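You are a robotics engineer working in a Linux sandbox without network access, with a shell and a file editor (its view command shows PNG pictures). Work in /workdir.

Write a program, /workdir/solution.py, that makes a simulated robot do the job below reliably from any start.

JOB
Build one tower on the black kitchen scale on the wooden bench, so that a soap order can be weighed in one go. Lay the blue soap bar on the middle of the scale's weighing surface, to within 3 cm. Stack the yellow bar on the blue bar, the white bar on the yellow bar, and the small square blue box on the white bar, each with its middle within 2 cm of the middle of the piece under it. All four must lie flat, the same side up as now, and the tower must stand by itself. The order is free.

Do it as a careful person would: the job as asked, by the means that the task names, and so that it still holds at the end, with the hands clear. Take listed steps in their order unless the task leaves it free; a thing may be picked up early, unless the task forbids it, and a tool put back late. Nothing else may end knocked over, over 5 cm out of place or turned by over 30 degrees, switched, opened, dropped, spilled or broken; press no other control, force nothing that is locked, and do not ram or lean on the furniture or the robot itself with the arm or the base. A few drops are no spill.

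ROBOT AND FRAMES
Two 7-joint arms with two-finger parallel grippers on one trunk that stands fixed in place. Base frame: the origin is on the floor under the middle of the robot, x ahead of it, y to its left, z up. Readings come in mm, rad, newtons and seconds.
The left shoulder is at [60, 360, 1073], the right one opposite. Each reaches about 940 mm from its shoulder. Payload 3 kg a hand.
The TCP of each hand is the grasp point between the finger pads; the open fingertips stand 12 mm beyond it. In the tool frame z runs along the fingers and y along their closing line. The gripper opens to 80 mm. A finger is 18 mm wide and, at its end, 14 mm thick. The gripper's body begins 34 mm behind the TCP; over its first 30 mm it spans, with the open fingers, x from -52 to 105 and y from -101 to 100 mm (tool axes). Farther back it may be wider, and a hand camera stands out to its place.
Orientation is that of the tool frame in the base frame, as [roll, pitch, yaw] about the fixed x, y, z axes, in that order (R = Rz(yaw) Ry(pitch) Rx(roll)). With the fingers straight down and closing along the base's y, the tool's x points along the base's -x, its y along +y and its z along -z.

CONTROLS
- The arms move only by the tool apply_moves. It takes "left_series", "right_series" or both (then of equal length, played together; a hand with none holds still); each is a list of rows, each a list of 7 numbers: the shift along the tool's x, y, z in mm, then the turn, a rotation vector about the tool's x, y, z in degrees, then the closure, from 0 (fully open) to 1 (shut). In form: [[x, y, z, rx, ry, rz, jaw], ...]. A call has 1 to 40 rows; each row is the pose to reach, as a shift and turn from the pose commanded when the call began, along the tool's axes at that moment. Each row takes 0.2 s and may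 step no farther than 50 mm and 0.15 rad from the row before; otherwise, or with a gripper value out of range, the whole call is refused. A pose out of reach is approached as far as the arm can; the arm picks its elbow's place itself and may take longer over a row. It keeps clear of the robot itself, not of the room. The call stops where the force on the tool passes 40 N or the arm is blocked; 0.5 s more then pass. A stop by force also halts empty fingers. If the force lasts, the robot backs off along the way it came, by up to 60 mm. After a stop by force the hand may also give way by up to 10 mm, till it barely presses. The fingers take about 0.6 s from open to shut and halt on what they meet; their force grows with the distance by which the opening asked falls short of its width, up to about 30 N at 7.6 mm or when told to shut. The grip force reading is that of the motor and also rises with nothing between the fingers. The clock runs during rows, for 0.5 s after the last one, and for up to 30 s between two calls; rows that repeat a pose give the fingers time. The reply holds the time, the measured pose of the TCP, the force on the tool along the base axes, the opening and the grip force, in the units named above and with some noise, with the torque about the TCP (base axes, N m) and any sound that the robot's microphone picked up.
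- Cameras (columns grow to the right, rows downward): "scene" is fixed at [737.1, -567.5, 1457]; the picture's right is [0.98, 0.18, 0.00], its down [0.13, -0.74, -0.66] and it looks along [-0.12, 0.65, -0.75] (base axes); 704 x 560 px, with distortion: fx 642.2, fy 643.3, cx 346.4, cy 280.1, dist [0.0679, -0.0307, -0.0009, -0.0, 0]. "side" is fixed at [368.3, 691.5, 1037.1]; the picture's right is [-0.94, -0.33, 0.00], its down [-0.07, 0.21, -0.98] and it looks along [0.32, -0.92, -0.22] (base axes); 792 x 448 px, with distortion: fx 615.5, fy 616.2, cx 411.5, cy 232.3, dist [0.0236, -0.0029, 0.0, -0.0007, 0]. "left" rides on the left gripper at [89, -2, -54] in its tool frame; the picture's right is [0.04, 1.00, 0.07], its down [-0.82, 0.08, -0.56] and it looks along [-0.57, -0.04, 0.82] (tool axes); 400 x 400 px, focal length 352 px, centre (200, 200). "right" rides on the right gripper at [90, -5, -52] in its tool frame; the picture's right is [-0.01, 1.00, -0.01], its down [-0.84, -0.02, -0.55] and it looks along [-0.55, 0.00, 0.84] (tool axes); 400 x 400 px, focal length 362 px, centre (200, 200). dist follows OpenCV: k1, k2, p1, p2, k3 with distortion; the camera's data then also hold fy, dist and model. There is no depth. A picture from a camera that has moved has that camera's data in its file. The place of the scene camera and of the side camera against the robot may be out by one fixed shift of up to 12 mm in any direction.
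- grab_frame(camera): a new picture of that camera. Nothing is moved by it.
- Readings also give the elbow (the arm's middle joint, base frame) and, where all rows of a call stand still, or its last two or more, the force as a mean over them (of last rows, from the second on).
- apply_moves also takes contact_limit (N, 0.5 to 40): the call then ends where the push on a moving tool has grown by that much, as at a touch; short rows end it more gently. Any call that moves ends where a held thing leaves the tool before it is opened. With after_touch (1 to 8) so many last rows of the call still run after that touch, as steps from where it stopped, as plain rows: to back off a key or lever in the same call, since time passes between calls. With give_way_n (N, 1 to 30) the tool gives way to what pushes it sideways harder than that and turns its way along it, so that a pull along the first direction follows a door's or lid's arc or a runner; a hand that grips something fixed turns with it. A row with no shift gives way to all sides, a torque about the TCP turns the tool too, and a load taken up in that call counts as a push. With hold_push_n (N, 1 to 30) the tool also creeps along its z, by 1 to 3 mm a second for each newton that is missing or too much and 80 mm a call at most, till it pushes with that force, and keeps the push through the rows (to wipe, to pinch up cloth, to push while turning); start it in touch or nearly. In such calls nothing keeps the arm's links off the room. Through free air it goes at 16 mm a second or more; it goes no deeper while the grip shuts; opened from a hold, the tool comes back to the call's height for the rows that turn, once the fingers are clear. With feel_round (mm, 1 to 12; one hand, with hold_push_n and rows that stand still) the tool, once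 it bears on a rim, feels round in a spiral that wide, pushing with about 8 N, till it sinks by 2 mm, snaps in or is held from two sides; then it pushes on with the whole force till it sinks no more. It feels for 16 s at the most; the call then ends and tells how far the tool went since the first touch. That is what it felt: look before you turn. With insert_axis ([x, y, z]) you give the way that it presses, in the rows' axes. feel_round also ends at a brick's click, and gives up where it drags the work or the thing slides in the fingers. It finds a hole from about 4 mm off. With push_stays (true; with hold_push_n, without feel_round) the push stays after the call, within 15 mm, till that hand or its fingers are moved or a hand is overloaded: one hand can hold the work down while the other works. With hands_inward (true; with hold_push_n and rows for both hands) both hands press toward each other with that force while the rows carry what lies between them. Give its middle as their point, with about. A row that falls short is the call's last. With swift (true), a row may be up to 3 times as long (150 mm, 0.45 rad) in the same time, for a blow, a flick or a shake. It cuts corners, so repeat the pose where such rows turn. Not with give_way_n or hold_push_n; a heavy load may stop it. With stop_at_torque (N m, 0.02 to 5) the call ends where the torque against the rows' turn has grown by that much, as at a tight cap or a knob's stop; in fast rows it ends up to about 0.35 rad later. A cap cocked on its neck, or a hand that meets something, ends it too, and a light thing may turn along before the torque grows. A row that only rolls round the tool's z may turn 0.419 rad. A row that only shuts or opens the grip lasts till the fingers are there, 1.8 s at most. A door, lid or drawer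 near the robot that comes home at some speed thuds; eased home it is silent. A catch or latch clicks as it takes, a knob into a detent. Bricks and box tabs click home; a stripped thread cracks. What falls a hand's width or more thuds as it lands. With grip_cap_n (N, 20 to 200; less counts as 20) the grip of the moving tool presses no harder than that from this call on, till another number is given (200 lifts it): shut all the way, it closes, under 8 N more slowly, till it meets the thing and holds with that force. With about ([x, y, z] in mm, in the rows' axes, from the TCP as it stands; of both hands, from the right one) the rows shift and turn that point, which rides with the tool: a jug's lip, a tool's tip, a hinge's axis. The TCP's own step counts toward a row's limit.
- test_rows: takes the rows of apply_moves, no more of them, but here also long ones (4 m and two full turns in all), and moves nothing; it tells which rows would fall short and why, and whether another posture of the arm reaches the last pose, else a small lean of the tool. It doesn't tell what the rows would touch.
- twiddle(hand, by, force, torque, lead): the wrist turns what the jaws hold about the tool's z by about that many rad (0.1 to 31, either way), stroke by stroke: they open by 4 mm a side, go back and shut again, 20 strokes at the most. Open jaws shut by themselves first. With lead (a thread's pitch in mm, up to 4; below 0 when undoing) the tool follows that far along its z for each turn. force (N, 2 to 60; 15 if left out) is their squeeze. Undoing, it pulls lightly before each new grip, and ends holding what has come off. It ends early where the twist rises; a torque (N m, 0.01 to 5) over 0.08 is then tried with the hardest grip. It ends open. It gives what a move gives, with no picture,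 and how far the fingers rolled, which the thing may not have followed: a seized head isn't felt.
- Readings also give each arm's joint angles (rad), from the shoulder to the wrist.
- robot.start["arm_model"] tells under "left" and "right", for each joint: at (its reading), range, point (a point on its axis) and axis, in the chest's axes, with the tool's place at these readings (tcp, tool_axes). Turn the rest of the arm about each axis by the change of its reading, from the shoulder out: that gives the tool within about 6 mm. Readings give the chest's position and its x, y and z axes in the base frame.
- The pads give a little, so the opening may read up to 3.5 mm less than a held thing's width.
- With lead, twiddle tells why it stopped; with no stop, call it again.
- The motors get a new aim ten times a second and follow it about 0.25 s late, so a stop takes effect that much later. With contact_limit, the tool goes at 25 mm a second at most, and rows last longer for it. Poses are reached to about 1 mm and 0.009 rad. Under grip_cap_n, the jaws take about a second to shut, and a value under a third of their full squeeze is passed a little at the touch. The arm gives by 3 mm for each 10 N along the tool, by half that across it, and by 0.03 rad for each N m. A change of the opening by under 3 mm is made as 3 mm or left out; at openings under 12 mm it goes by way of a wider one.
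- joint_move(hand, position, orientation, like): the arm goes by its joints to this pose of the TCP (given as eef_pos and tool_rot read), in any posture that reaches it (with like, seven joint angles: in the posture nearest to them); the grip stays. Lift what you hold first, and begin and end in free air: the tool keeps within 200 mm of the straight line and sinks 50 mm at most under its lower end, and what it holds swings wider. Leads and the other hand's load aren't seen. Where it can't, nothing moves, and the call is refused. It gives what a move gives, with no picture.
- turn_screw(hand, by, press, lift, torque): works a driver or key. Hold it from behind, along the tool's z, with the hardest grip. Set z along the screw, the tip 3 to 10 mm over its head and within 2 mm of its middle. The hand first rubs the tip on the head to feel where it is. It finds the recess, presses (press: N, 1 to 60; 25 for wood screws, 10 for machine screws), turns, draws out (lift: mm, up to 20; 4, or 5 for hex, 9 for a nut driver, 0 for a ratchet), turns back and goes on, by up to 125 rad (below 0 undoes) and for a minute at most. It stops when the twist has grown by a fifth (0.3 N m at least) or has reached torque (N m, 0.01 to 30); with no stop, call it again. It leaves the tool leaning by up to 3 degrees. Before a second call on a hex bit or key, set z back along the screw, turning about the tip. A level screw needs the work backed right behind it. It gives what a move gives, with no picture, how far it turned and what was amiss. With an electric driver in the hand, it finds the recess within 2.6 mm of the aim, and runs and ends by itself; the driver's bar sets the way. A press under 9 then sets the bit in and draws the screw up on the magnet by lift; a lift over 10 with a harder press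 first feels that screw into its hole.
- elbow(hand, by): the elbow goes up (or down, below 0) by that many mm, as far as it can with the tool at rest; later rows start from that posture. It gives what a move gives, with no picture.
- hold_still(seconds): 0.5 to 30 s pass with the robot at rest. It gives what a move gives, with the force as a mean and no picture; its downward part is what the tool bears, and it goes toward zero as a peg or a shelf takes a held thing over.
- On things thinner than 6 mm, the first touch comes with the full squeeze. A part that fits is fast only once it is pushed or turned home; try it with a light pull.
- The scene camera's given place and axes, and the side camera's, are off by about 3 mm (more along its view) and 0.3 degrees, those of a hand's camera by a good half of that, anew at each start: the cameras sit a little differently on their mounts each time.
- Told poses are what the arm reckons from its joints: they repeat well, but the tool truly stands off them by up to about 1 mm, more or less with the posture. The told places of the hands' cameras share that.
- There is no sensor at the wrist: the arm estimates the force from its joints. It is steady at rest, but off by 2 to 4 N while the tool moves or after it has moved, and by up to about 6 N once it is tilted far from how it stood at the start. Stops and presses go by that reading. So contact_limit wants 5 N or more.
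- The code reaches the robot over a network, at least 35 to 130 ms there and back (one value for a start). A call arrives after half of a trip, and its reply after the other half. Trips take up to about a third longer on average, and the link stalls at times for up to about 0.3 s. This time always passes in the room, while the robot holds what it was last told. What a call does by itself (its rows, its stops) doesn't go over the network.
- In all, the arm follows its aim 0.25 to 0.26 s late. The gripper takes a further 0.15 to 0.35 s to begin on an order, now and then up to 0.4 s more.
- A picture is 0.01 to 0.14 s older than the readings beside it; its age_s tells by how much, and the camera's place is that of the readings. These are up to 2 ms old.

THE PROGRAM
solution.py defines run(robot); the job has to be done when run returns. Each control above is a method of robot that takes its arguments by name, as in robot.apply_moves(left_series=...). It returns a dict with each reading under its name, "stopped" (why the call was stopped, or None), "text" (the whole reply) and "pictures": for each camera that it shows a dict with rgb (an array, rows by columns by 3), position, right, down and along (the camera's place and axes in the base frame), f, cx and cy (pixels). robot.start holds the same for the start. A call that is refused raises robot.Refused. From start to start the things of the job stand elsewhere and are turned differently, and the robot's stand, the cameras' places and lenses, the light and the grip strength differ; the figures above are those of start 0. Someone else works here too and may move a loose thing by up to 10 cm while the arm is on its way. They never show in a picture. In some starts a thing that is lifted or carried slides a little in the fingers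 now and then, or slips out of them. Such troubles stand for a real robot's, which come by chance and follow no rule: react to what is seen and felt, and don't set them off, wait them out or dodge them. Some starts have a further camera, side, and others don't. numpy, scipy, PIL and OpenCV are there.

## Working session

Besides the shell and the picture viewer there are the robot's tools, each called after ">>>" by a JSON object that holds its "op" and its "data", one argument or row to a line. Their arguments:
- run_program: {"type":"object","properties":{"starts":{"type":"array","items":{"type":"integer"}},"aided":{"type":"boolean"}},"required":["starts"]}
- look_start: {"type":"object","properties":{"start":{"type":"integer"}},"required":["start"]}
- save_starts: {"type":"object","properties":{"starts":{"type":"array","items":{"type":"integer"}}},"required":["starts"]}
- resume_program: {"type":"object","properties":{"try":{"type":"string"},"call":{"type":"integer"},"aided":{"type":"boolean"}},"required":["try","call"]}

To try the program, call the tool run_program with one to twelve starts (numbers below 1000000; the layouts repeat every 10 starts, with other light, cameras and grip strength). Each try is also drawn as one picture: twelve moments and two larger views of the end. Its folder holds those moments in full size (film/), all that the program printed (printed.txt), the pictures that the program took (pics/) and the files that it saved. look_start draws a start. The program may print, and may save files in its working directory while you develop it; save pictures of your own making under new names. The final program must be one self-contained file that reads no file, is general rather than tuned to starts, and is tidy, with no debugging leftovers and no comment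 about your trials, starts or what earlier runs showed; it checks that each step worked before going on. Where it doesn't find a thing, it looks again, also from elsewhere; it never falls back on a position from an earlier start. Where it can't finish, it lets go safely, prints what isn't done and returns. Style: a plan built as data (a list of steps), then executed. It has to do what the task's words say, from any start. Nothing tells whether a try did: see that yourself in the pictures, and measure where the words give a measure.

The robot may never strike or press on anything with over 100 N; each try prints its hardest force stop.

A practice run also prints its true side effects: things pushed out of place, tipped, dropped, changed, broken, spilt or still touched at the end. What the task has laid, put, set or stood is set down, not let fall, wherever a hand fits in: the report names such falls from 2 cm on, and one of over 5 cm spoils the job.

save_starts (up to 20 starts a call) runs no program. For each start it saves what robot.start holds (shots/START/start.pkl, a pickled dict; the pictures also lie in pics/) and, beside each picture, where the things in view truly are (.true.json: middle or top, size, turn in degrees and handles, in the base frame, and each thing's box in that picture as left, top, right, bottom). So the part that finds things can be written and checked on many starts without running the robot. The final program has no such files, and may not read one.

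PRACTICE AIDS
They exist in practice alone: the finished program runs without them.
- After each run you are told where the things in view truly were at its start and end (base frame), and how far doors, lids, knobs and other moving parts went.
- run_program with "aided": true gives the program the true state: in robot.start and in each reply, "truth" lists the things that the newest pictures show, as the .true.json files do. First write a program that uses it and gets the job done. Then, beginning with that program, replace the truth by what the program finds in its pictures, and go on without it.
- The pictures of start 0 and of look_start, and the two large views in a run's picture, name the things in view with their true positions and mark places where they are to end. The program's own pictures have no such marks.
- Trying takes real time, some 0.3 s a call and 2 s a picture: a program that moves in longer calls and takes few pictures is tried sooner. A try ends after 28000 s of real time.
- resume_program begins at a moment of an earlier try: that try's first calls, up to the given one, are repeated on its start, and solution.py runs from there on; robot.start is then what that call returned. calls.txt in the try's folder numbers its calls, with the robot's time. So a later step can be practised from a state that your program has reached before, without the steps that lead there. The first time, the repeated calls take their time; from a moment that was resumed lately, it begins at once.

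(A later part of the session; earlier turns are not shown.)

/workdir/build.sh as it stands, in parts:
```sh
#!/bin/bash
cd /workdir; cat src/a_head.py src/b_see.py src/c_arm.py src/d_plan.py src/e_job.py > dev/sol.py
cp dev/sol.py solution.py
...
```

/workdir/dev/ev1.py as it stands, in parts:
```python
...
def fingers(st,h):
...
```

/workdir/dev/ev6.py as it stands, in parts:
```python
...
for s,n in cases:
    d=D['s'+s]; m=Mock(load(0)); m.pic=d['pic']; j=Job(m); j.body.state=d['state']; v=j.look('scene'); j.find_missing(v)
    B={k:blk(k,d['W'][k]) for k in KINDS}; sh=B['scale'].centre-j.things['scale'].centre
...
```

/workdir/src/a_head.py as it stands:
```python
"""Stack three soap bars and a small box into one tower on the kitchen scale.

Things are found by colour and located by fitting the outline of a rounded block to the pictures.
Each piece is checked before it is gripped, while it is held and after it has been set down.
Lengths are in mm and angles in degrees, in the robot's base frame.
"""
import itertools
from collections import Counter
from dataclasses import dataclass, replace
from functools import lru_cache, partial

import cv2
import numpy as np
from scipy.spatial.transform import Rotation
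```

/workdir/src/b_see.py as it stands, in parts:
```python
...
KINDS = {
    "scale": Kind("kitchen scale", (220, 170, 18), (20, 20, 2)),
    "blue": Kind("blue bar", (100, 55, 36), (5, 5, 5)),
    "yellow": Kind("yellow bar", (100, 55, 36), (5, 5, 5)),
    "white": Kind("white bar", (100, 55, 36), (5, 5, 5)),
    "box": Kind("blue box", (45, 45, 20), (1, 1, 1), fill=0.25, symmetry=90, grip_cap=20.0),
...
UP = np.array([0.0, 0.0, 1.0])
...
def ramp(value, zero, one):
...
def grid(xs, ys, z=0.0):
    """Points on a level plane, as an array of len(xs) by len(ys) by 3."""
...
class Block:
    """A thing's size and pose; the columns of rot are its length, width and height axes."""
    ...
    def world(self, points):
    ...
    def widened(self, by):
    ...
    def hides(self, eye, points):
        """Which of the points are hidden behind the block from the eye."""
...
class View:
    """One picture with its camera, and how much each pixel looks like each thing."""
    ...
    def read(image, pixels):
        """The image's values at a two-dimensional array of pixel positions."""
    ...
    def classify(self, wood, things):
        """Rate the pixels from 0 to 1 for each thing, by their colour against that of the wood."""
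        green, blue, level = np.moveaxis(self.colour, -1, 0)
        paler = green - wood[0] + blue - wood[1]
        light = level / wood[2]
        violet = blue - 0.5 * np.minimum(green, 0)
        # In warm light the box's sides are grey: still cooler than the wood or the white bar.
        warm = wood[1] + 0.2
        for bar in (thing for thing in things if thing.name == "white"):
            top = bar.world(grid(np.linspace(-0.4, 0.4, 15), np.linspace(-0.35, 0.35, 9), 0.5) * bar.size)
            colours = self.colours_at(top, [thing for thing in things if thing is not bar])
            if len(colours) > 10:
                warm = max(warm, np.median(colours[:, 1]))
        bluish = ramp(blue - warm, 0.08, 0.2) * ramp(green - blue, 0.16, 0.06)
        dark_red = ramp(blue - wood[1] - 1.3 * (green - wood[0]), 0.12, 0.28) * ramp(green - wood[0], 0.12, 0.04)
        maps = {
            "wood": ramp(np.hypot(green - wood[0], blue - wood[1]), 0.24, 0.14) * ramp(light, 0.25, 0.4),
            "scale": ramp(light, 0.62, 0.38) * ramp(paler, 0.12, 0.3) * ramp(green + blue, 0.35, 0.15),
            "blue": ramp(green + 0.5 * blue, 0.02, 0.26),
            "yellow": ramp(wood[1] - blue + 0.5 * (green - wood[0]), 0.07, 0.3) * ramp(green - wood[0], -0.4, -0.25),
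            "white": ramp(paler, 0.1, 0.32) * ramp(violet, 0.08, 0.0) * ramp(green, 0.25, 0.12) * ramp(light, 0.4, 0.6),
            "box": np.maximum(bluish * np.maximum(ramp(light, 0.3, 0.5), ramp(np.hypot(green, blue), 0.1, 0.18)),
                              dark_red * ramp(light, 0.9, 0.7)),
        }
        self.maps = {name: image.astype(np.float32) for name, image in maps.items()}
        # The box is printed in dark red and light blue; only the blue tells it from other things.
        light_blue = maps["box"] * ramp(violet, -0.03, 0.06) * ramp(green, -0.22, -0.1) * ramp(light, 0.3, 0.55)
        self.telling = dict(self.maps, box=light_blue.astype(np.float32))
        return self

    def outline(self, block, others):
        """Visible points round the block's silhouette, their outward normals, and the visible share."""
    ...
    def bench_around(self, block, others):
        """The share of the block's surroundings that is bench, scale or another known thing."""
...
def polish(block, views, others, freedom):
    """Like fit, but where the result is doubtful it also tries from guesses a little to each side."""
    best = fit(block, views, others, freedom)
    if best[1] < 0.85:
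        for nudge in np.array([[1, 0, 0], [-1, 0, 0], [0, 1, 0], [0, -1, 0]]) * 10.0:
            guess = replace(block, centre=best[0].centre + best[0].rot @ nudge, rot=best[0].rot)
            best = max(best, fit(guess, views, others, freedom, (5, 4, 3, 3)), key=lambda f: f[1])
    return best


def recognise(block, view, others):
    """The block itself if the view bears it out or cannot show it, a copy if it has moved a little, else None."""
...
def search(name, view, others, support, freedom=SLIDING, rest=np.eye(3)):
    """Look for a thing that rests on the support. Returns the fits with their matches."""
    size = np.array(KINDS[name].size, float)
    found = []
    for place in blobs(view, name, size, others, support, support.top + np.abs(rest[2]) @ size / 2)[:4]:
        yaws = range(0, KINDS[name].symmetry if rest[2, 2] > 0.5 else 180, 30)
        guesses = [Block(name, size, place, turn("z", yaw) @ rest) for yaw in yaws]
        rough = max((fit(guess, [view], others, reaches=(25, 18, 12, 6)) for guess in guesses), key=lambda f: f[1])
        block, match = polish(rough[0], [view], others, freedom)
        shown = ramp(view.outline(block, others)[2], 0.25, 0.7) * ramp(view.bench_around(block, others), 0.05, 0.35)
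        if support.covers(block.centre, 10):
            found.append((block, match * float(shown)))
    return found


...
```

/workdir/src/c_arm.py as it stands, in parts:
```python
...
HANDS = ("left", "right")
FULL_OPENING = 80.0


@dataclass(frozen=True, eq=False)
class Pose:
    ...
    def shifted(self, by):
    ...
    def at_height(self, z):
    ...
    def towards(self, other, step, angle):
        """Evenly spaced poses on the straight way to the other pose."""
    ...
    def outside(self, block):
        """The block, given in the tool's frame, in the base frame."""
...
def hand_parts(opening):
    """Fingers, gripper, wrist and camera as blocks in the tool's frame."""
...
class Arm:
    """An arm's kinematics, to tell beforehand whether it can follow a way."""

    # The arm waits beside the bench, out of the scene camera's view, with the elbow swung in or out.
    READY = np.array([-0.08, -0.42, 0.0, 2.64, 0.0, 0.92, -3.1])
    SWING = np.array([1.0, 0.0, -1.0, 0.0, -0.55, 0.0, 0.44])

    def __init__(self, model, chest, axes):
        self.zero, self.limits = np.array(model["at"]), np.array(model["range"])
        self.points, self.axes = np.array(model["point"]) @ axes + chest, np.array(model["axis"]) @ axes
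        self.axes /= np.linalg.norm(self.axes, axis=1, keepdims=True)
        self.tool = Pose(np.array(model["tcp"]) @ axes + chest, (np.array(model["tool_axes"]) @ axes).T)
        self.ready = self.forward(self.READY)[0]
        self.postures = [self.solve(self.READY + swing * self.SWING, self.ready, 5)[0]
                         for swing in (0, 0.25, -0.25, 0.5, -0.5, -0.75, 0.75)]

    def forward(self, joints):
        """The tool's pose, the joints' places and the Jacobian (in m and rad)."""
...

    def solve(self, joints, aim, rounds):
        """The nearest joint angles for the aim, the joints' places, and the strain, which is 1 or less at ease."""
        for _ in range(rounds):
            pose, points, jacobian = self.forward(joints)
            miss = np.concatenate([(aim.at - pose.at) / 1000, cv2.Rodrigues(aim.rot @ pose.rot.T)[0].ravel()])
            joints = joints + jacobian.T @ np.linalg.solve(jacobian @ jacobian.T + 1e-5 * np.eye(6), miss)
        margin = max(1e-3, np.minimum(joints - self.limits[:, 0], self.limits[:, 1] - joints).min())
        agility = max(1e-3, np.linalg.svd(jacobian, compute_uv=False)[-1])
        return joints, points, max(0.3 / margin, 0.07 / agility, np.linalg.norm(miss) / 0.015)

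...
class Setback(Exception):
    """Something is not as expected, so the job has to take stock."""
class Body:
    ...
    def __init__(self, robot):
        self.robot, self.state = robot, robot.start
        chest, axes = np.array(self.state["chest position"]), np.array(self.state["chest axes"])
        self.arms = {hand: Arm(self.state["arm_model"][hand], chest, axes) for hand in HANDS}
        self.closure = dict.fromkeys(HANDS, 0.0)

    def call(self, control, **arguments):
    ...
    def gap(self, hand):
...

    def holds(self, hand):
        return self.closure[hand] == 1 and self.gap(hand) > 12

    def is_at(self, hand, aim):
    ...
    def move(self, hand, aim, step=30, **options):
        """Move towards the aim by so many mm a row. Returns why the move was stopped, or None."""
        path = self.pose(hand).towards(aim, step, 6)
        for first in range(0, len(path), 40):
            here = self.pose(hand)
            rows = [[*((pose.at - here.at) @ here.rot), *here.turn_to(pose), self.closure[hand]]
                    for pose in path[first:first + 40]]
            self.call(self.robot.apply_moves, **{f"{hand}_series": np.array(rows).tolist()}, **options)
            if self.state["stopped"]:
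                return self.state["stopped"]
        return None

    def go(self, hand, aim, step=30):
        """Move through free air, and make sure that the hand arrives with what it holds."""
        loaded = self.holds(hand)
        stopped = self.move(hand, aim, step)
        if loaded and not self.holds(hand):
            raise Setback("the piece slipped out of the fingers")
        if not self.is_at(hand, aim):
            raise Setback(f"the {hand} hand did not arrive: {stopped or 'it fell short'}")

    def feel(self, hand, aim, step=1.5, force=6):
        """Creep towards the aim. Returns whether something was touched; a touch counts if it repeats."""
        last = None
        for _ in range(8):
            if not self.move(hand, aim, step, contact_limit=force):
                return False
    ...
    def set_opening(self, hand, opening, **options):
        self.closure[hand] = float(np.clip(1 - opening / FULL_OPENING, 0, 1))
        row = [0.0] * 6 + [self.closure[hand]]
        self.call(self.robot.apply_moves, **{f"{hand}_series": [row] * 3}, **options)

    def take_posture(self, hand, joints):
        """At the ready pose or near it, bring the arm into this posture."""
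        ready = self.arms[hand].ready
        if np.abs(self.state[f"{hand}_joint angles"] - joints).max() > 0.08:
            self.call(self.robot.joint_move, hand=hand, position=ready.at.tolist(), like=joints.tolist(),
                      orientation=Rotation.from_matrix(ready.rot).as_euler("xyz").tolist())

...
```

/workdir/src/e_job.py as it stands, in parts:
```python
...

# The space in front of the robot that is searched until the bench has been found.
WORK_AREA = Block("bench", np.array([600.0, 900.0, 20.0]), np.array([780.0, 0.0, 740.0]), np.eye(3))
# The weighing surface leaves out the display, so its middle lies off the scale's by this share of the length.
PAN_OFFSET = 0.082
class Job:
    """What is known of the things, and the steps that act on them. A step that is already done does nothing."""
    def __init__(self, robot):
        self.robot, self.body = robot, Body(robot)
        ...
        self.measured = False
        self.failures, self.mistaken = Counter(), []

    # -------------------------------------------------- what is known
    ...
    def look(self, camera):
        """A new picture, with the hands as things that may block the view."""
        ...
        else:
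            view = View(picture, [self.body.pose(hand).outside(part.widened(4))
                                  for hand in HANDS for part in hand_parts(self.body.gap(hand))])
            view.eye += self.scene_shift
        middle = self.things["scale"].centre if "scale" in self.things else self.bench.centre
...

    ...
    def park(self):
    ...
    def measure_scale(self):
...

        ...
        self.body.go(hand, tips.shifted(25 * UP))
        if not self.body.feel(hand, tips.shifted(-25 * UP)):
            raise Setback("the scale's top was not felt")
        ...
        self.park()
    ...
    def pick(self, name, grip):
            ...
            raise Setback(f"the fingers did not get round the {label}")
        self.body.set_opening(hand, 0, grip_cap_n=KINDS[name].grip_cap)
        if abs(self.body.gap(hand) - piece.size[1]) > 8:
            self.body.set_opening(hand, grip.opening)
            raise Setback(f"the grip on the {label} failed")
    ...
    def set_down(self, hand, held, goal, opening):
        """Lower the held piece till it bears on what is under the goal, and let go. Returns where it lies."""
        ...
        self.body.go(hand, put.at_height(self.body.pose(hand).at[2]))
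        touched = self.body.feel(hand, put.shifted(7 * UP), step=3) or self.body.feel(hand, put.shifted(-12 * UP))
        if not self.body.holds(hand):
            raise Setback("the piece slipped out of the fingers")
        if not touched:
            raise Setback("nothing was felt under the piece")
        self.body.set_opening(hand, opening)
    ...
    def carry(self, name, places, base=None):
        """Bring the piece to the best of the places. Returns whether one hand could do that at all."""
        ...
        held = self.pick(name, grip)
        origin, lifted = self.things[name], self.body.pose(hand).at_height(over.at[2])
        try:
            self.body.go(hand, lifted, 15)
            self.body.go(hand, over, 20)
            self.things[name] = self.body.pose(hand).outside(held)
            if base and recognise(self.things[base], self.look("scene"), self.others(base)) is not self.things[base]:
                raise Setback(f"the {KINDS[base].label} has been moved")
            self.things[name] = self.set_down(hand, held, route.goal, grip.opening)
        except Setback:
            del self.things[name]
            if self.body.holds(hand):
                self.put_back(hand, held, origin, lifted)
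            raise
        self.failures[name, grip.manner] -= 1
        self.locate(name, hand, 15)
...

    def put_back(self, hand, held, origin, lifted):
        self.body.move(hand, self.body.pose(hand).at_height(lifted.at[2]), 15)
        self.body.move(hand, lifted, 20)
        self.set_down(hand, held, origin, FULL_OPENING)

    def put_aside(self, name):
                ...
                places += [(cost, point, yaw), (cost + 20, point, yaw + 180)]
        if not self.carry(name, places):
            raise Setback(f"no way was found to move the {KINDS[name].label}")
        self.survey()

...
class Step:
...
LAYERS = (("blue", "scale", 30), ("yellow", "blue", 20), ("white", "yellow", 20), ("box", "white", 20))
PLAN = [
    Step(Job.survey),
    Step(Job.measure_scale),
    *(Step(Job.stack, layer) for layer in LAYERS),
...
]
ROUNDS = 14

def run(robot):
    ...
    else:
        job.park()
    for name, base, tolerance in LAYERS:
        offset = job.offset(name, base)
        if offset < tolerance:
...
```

```bash
cd /workdir; cp -r src src_v1; python3 - <<'E'
import re
def sub(f,a,b):
    s=open(f).read(); assert s.count(a)==1,(f,a,s.count(a)); open(f,'w').write(s.replace(a,b))
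B,C,D,E='src/b_see.py','src/c_arm.py','src/d_plan.py','src/e_job.py'
sub(B,'ramp(violet, 0.08, 0.0) * ramp(green, 0.25, 0.12)','ramp(violet, 0.22, 0.12) * ramp(green, 0.25, 0.12)')
sub(B,'''        for nudge in np.array([[1, 0, 0], [-1, 0, 0], [0, 1, 0], [0, -1, 0]]) * 10.0:
            guess = replace(block, centre=best[0].centre + best[0].rot @ nudge, rot=best[0].rot)
''','''        # A dark front face may be missed, which puts the block too far from the eye.
        to_eye = (views[0].eye - block.centre) * (1, 1, 0) / (views[0].eye[2] - block.centre[2])
        for nudge in (block.height / 2 * to_eye, *(10 * best[0].rot.T[:2]), *(-10 * best[0].rot.T[:2])):
            guess = replace(block, centre=best[0].centre + nudge * (1, 1, 0), rot=best[0].rot)
''')
sub(B,'''        shown = ramp(view.outline(block, others)[2], 0.25, 0.7) * ramp(view.bench_around(block, others), 0.05, 0.35)
''','''        shown = ramp(view.outline(block, others)[2], 0.25, 0.7)
        shown *= np.interp(view.bench_around(block, others), (0.05, 0.35, 0.8), (0, 0.7, 1))
''')
sub(C,'''    # The arm waits beside the bench, out of the scene camera's view, with the elbow swung in or out.
    READY = np.array([-0.08, -0.42, 0.0, 2.64, 0.0, 0.92, -3.1])
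    SWING = np.array([1.0, 0.0, -1.0, 0.0, -0.55, 0.0, 0.44])

    def __init__(self, model, chest, axes):
''','''    # The arm waits low, high or drawn in, whichever hides least from the scene camera; the elbow swings in or out.
    READY = np.array([[-0.08, -0.42, 0.0, 2.64, 0.0, 0.92, -3.1],
                      [-0.08, -0.5, 0.0, 2.06, 0.0, 1.59, -3.1],
                      [0.18, -0.58, 0.32, 2.74, 0.21, 0.97, -2.69]])
    SWING = np.array([1.0, 0.0, -1.0, 0.0, -0.55, 0.0, 0.44])

    def __init__(self, model, chest, axes, eye):
''')
sub(C,'''        self.ready = self.forward(self.READY)[0]
        self.postures = [self.solve(self.READY + swing * self.SWING, self.ready, 5)[0]
                         for swing in (0, 0.25, -0.25, 0.5, -0.5, -0.75, 0.75)]
''','''        area = WORK_AREA.world(grid(np.linspace(-0.4, 0.3, 15), np.linspace(-0.42, 0.42, 25), 1.0) * WORK_AREA.size)
        hidden = [np.any([block.hides(eye, area) for block in self.blocks(joints)], 0).mean() for joints in self.READY]
        waiting = self.READY[np.argmin(np.maximum(hidden, 0.03))]
        self.ready = self.forward(waiting)[0]
        self.postures = [self.solve(waiting + swing * self.SWING, self.ready, 5)[0]
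                         for swing in (0, 0.25, -0.25, 0.5, -0.5, -0.75, 0.75)]
''')
sub(C,'''    def solve(self, joints, aim, rounds):''','''    def blocks(self, joints, opening=FULL_OPENING):
        """The upper arm, the forearm and the hand as blocks."""
        pose, points, _ = self.forward(joints)
        links = [Block("arm", np.array([np.linalg.norm(b - a) + 130, 140, 140]), (a + b) / 2, np.linalg.svd([b - a])[2].T)
                 for a, b in points[[[1, 3], [3, 5]]]]
        return links + [pose.outside(part.widened(6)) for part in hand_parts(opening)]

    def solve(self, joints, aim, rounds):''')
sub(C,'''        self.arms = {hand: Arm(self.state["arm_model"][hand], chest, axes) for hand in HANDS}
        self.closure = dict.fromkeys(HANDS, 0.0)
''','''        eye = np.array(self.state["pictures"]["scene"]["position"])
        self.arms = {hand: Arm(self.state["arm_model"][hand], chest, axes, eye) for hand in HANDS}
        self.closure, self.held_width = dict.fromkeys(HANDS, 0.0), dict.fromkeys(HANDS)
''')
sub(C,'''    def holds(self, hand):
        return self.closure[hand] == 1 and self.gap(hand) > 12
''','''    def joints(self, hand):
        return np.array(self.state[f"{hand}_joint angles"])

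    def holds(self, hand):
        return self.held_width[hand] is not None and self.gap(hand) > self.held_width[hand] - 10
''')
sub(C,'''        path = self.pose(hand).towards(aim, step, 6)
''','''        path, loaded = self.pose(hand).towards(aim, step, 6), self.holds(hand)
''')
sub(C,'''            if self.state["stopped"]:
                return self.state["stopped"]
        return None

    def go(self, hand, aim, step=30):
        """Move through free air, and make sure that the hand arrives with what it holds."""
        loaded = self.holds(hand)
        stopped = self.move(hand, aim, step)
        if loaded and not self.holds(hand):
            raise Setback("the piece slipped out of the fingers")
''','''            if loaded and not self.holds(hand):
                raise Setback("the piece slipped out of the fingers")
            if self.state["stopped"]:
                return self.state["stopped"]
        return None

    def go(self, hand, aim, step=30):
        """Move through free air, and make sure that the hand arrives."""
        stopped = self.move(hand, aim, step)
''')
sub(C,'''        self.closure[hand] = float(np.clip(1 - opening / FULL_OPENING, 0, 1))
        row = [0.0] * 6 + [self.closure[hand]]
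        self.call(self.robot.apply_moves, **{f"{hand}_series": [row] * 3}, **options)
''','''        self.closure[hand], self.held_width[hand] = float(np.clip(1 - opening / FULL_OPENING, 0, 1)), None
        row = [0.0] * 6 + [self.closure[hand]]
        self.call(self.robot.apply_moves, **{f"{hand}_series": [row] * 3}, **options)

    def grip(self, hand, width, force):
        """Shut the fingers. Returns whether they hold something of this width."""
        self.set_opening(hand, 0, grip_cap_n=force)
        if abs(self.gap(hand) - width) < 8:
            self.held_width[hand] = self.gap(hand)
        return self.holds(hand)
''')
sub(C,'''np.abs(self.state[f"{hand}_joint angles"] - joints)''','''np.abs(self.joints(hand) - joints)''')
sub(C,'''FULL_OPENING = 80.0
''','''FULL_OPENING = 80.0
# The space in front of the robot that is searched until the bench has been found.
WORK_AREA = Block("bench", np.array([600.0, 900.0, 20.0]), np.array([780.0, 0.0, 740.0]), np.eye(3))
''')
sub(E,'''# The space in front of the robot that is searched until the bench has been found.
WORK_AREA = Block("bench", np.array([600.0, 900.0, 20.0]), np.array([780.0, 0.0, 740.0]), np.eye(3))
''','')
sub(E,'''            view = View(picture, [self.body.pose(hand).outside(part.widened(4))
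                                  for hand in HANDS for part in hand_parts(self.body.gap(hand))])
''','''            view = View(picture, [block for hand, arm in self.body.arms.items()
                                  for block in arm.blocks(self.body.joints(hand), self.body.gap(hand))])
''')
sub(E,'''tips.shifted(-25 * UP)):''','''tips.shifted(-25 * UP), step=1):''')
sub(E,'''        self.body.set_opening(hand, 0, grip_cap_n=KINDS[name].grip_cap)
        if abs(self.body.gap(hand) - piece.size[1]) > 8:
''','''        if not self.body.grip(hand, piece.size[1], KINDS[name].grip_cap):
''')
sub(E,'''        touched = self.body.feel(hand, put.shifted(7 * UP), step=3) or self.body.feel(hand, put.shifted(-12 * UP))
        if not self.body.holds(hand):
            raise Setback("the piece slipped out of the fingers")
        if not touched:
''','''        if not (self.body.feel(hand, put.shifted(7 * UP), step=3) or self.body.feel(hand, put.shifted(-12 * UP))):
''')
sub(E,'''        origin, lifted = self.things[name], self.body.pose(hand).at_height(over.at[2])
        try:
            self.body.go(hand, lifted, 15)
            self.body.go(hand, over, 20)
            self.things[name] = self.body.pose(hand).outside(held)
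            if base and recognise(self.things[base], self.look("scene"), self.others(base)) is not self.things[base]:
                raise Setback(f"the {KINDS[base].label} has been moved")
            self.things[name] = self.set_down(hand, held, route.goal, grip.opening)
        except Setback:
            del self.things[name]
            if self.body.holds(hand):
                self.put_back(hand, held, origin, lifted)
            raise
''','''        lifted = self.body.pose(hand).at_height(over.at[2])
        self.way_back[hand] = held, self.things.pop(name), lifted
        self.body.go(hand, lifted, 15)
        self.body.go(hand, over, 20)
        if base:
            others = [*self.others(base), self.body.pose(hand).outside(held)]
            if recognise(self.things[base], self.look("scene"), others) is not self.things[base]:
                raise Setback(f"the {KINDS[base].label} has been moved")
        self.things[name] = self.set_down(hand, held, route.goal, grip.opening)
''')
sub(E,'''    def put_back(self, hand, held, origin, lifted):
        self.body.move(hand, self.body.pose(hand).at_height(lifted.at[2]), 15)
        self.body.move(hand, lifted, 20)
        self.set_down(hand, held, origin, FULL_OPENING)
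''','''    def free_hands(self):
        """Put back whatever is still held after a setback, and bring the hands out of the way."""
        for hand in filter(self.body.holds, HANDS):
            held, origin, lifted = self.way_back[hand]
            self.body.move(hand, self.body.pose(hand).at_height(lifted.at[2]), 15)
            self.body.move(hand, lifted, 20)
            on_bench = replace(origin, centre=origin.centre + (self.bench.top - origin.foot) * UP)
            self.set_down(hand, held, on_bench, min(FULL_OPENING, held.size[1] + 16))
        self.park()
''')
sub(E,'''        self.failures, self.mistaken = Counter(), []
''','''        self.failures, self.mistaken, self.way_back = Counter(), [], {}
''')
sub(E,'''        if not self.carry(name, places):
            raise''','''        if not self.carry(name, places):
            self.mistaken.append(self.things.pop(name))
            raise''')
sub(E,'''PLAN = [
''','''PLAN = [
    Step(Job.free_hands),
''')
sub(E,'ROUNDS = 14','ROUNDS = 24')
sub(E,'''    else:
        job.park()
''','''    else:
        with suppress(Setback):
            job.free_hands()
''')
sub('src/a_head.py','from dataclasses','from contextlib import suppress\nfrom dataclasses')
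E
./build.sh dev; cd dev; sed -i 's/m=Mock(load(0)); m.pic/m=Mock(load(0)); m.pic/' ev3.py; python3 ev7.py 102:white; python3 ev6.py 46:yellow 47:box 102:white; cat ev4.py
```

```text
1123 solution.py
102 white true fit 1.0 share 1.0 around 1.0 found [ 874.58 -230.52  759.99] true [ 876.37 -233.1   759.99] True [499.67 900.    20.  ]
    [ 874.58 -230.52  759.99] 1.0 1.0
    [915.64 360.86 759.99] 0.39 0.5
    [ 639.46 -327.04  759.99] 0.19 0.96
    [704.08 -91.2  759.99] 0.06 1.0
46 yellow true fit 0.72 share 1.0 around 0.7 found [600.28  80.67 756.98] true [602.12  84.49 756.98]
47 box true fit 0.83 share 1.0 around 0.98 found [648.57 217.19 769.13] true [648.64 235.42 769.13]
102 white true fit 1.0 share 1.0 around 1.0 found [ 875.15 -229.04  756.49] true [ 876.08 -229.89  756.49]
from ev3 import *
rng=np.random.default_rng(int(sys.argv[1])); N=int(sys.argv[2])
for s in range(10):
  for rep in range(N):
    t=truth(s); m=Mock(load(s)); j=Job(m)
    if 'scale' not in t: t['scale']=dict(centre=[t['pan']['top'][0]-18,t['pan']['top'][1],t['pan']['top'][2]-9],yaw=t['pan']['yaw'])
    j.things={n:blk(n,t[n]) for n in KINDS}; sc=j.things['scale']
    j.bench=Block('bench',np.array([430.,780,20]),np.array([*sc.centre[:2],sc.foot-10]),sc.rot)
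    out=[]; t0=time.time()
    if N==1: r=easiest(look_routes(j.body.arms,j.middle('scale'),[250,160,0]),j.body.arms,[j.bench]); out.append(f'{r.hand[0]} {r.cost:.0f}')
    for n,base,_ in LAYERS:
        p=j.things[n]
        if N>1:
            while True:
                a=rng.uniform(0,7); q=replace(p,centre=p.centre+rng.uniform(60,100)*np.array([np.cos(a),np.sin(a),0]),rot=turn('z',rng.uniform(-10,10))@p.rot)
                if all(o.distance(q.surface()).min()>8 and q.distance(o.surface()).min()>8 for o in j.others(n)) and j.bench.widened(-40).covers(q.centre): break
            j.things[n]=p=q
        yaw=wrap(j.things[base].yaw,180); places=[(abs(k)/2,j.middle(base),yaw+k) for k in(0,15,-15,30,-30,50,-50,180)]; r=None
        r=easiest(transfer_routes(j.body.arms,p,places,partial(j.obstacles,n),j.tallest(n)+20,j.failures),j.body.arms,[j.bench,*j.things.values()])
        if not r: out.append(f'NONE {n} {p.centre[:2].round()} {p.yaw:.0f}'); j.things[n]=replace(p,centre=j.middle(base)+p.size[2]/2*UP,rot=turn('z',yaw)); continue
        g=r.grip; st=j.body.arms[r.hand].strain(r.posture,r.way,[],9)
        if N==1 or r.cost>45: out.append(f"{n[:3]}{'' if N==1 else p.centre[:2].round()} {g.hand[0]} h{g.heading:.0f} l{g.lean} z{g.height:.0f} a{g.along:.0f} o{g.opening:.0f} sk{wrap(r.goal.yaw-yaw,KINDS[n].symmetry):.0f} q{r.posture[0]:.1f} s{st:.1f}")
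        j.things[n]=r.goal
    if out: print(s,' | '.join(out),f'{time.time()-t0:.1f}s')
```

```bash
cd /workdir/dev; (time python3 ev4.py 0 12) > o4.txt 2>&1 & cd /workdir/dev; (python3 ev3.py > o3.txt 2>&1); wait; cat o3.txt; grep -c . o4.txt; grep NONE o4.txt | grep -o "^[0-9]*\|NONE [a-z]* \[[^]]*\] [-0-9]*" | paste -sd' ' ; tail -4 o4.txt
```

```text
s1 [-2.53 22.51 -8.95] [  6.36   2.55   6.41 999.  ] -0.4355941439725939
s27 [ 1.88 -8.84  6.52] [4.11 9.01 7.36 9.1 ] 0.052047112371752746
s28 [-1.7  -9.48 -9.17] [2.48 8.49 1.27 9.51] 0.9232220004844578
s33 [  4.17 -10.98 -22.86] [  3.56   6.67   3.05 999.  ] 0.6350679203874847
s47 [-1.64 -2.42 -4.13] [ 3.92  3.52  5.1  18.24] 0.5482055845612024
s48 [-0.69 -6.44 -3.24] [  1.08   6.57   2.51 999.  ] 0.042589379769509605
s49 [-0.46 -4.69 12.17] [  5.65 999.     3.4  999.  ] 1.4140245320001554
s72 [  4.46  -8.67 -15.81] [ 5.23  7.94  3.35 10.81] 0.6350811100857641
s83 [-10.12 -11.19 -14.73] [ 1.81  8.32  3.29 10.62] 0.6895730801849709
s90 [  2.04   6.44 -22.46] [3.55 3.63 4.36 6.93] 1.1717973526293406
s92 [ -6.89 -16.35 -15.47] [3.83 7.75 2.49 9.43] 0.17750572513566
s97 [ -9.95  16.67 -18.63] [6.   2.54 9.35 3.85] 0.7436661470241006
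s98 [  3.2  -17.63 -26.28] [ 2.18  9.9   4.26 12.01] 1.0777020640703086
s105 [-16.2  -17.38  21.36] [999.     7.64   7.05   9.9 ] 0.08155915866984742
s110 [  1.2   19.76 -23.36] [8.02 2.57 9.18 0.98] 0.5053221565841852
005_start4 [ 20.95  -7.92 -24.11] [3.2  9.54 1.58 9.95] 0.22036651817086295
005_start8 [11.44 -7.89 23.54] [ 9.09  5.17 10.22  6.36] 0.1897373423404929
126 [[-17.06 -21.5  -26.28   0.33   0.22   0.12   0.08]
 [ -0.57  -1.25  -3.47   2.95   2.63   3.48   3.06]
 [  5.78  12.09   6.06   6.     6.81   6.89   8.35]
 [ 20.95  22.51  23.54 999.   999.    10.22 999.  ]] 343.247611284256
44
3 NONE white [ 940. -108.] 40 3 NONE white [ 937. -165.] 43 3 NONE white [ 929. -117.] 40 4 NONE white [ 906. -255.] 17 4 NONE white [ 942. -278.] 35 8 NONE white [ 943. -116.] 41 8 NONE white [ 946. -107.] 41 8 NONE white [ 952. -183.] 33 8 NONE white [ 948. -183.] 36

real	2m10.829s
user	2m9.674s
sys	0m0.127s
```

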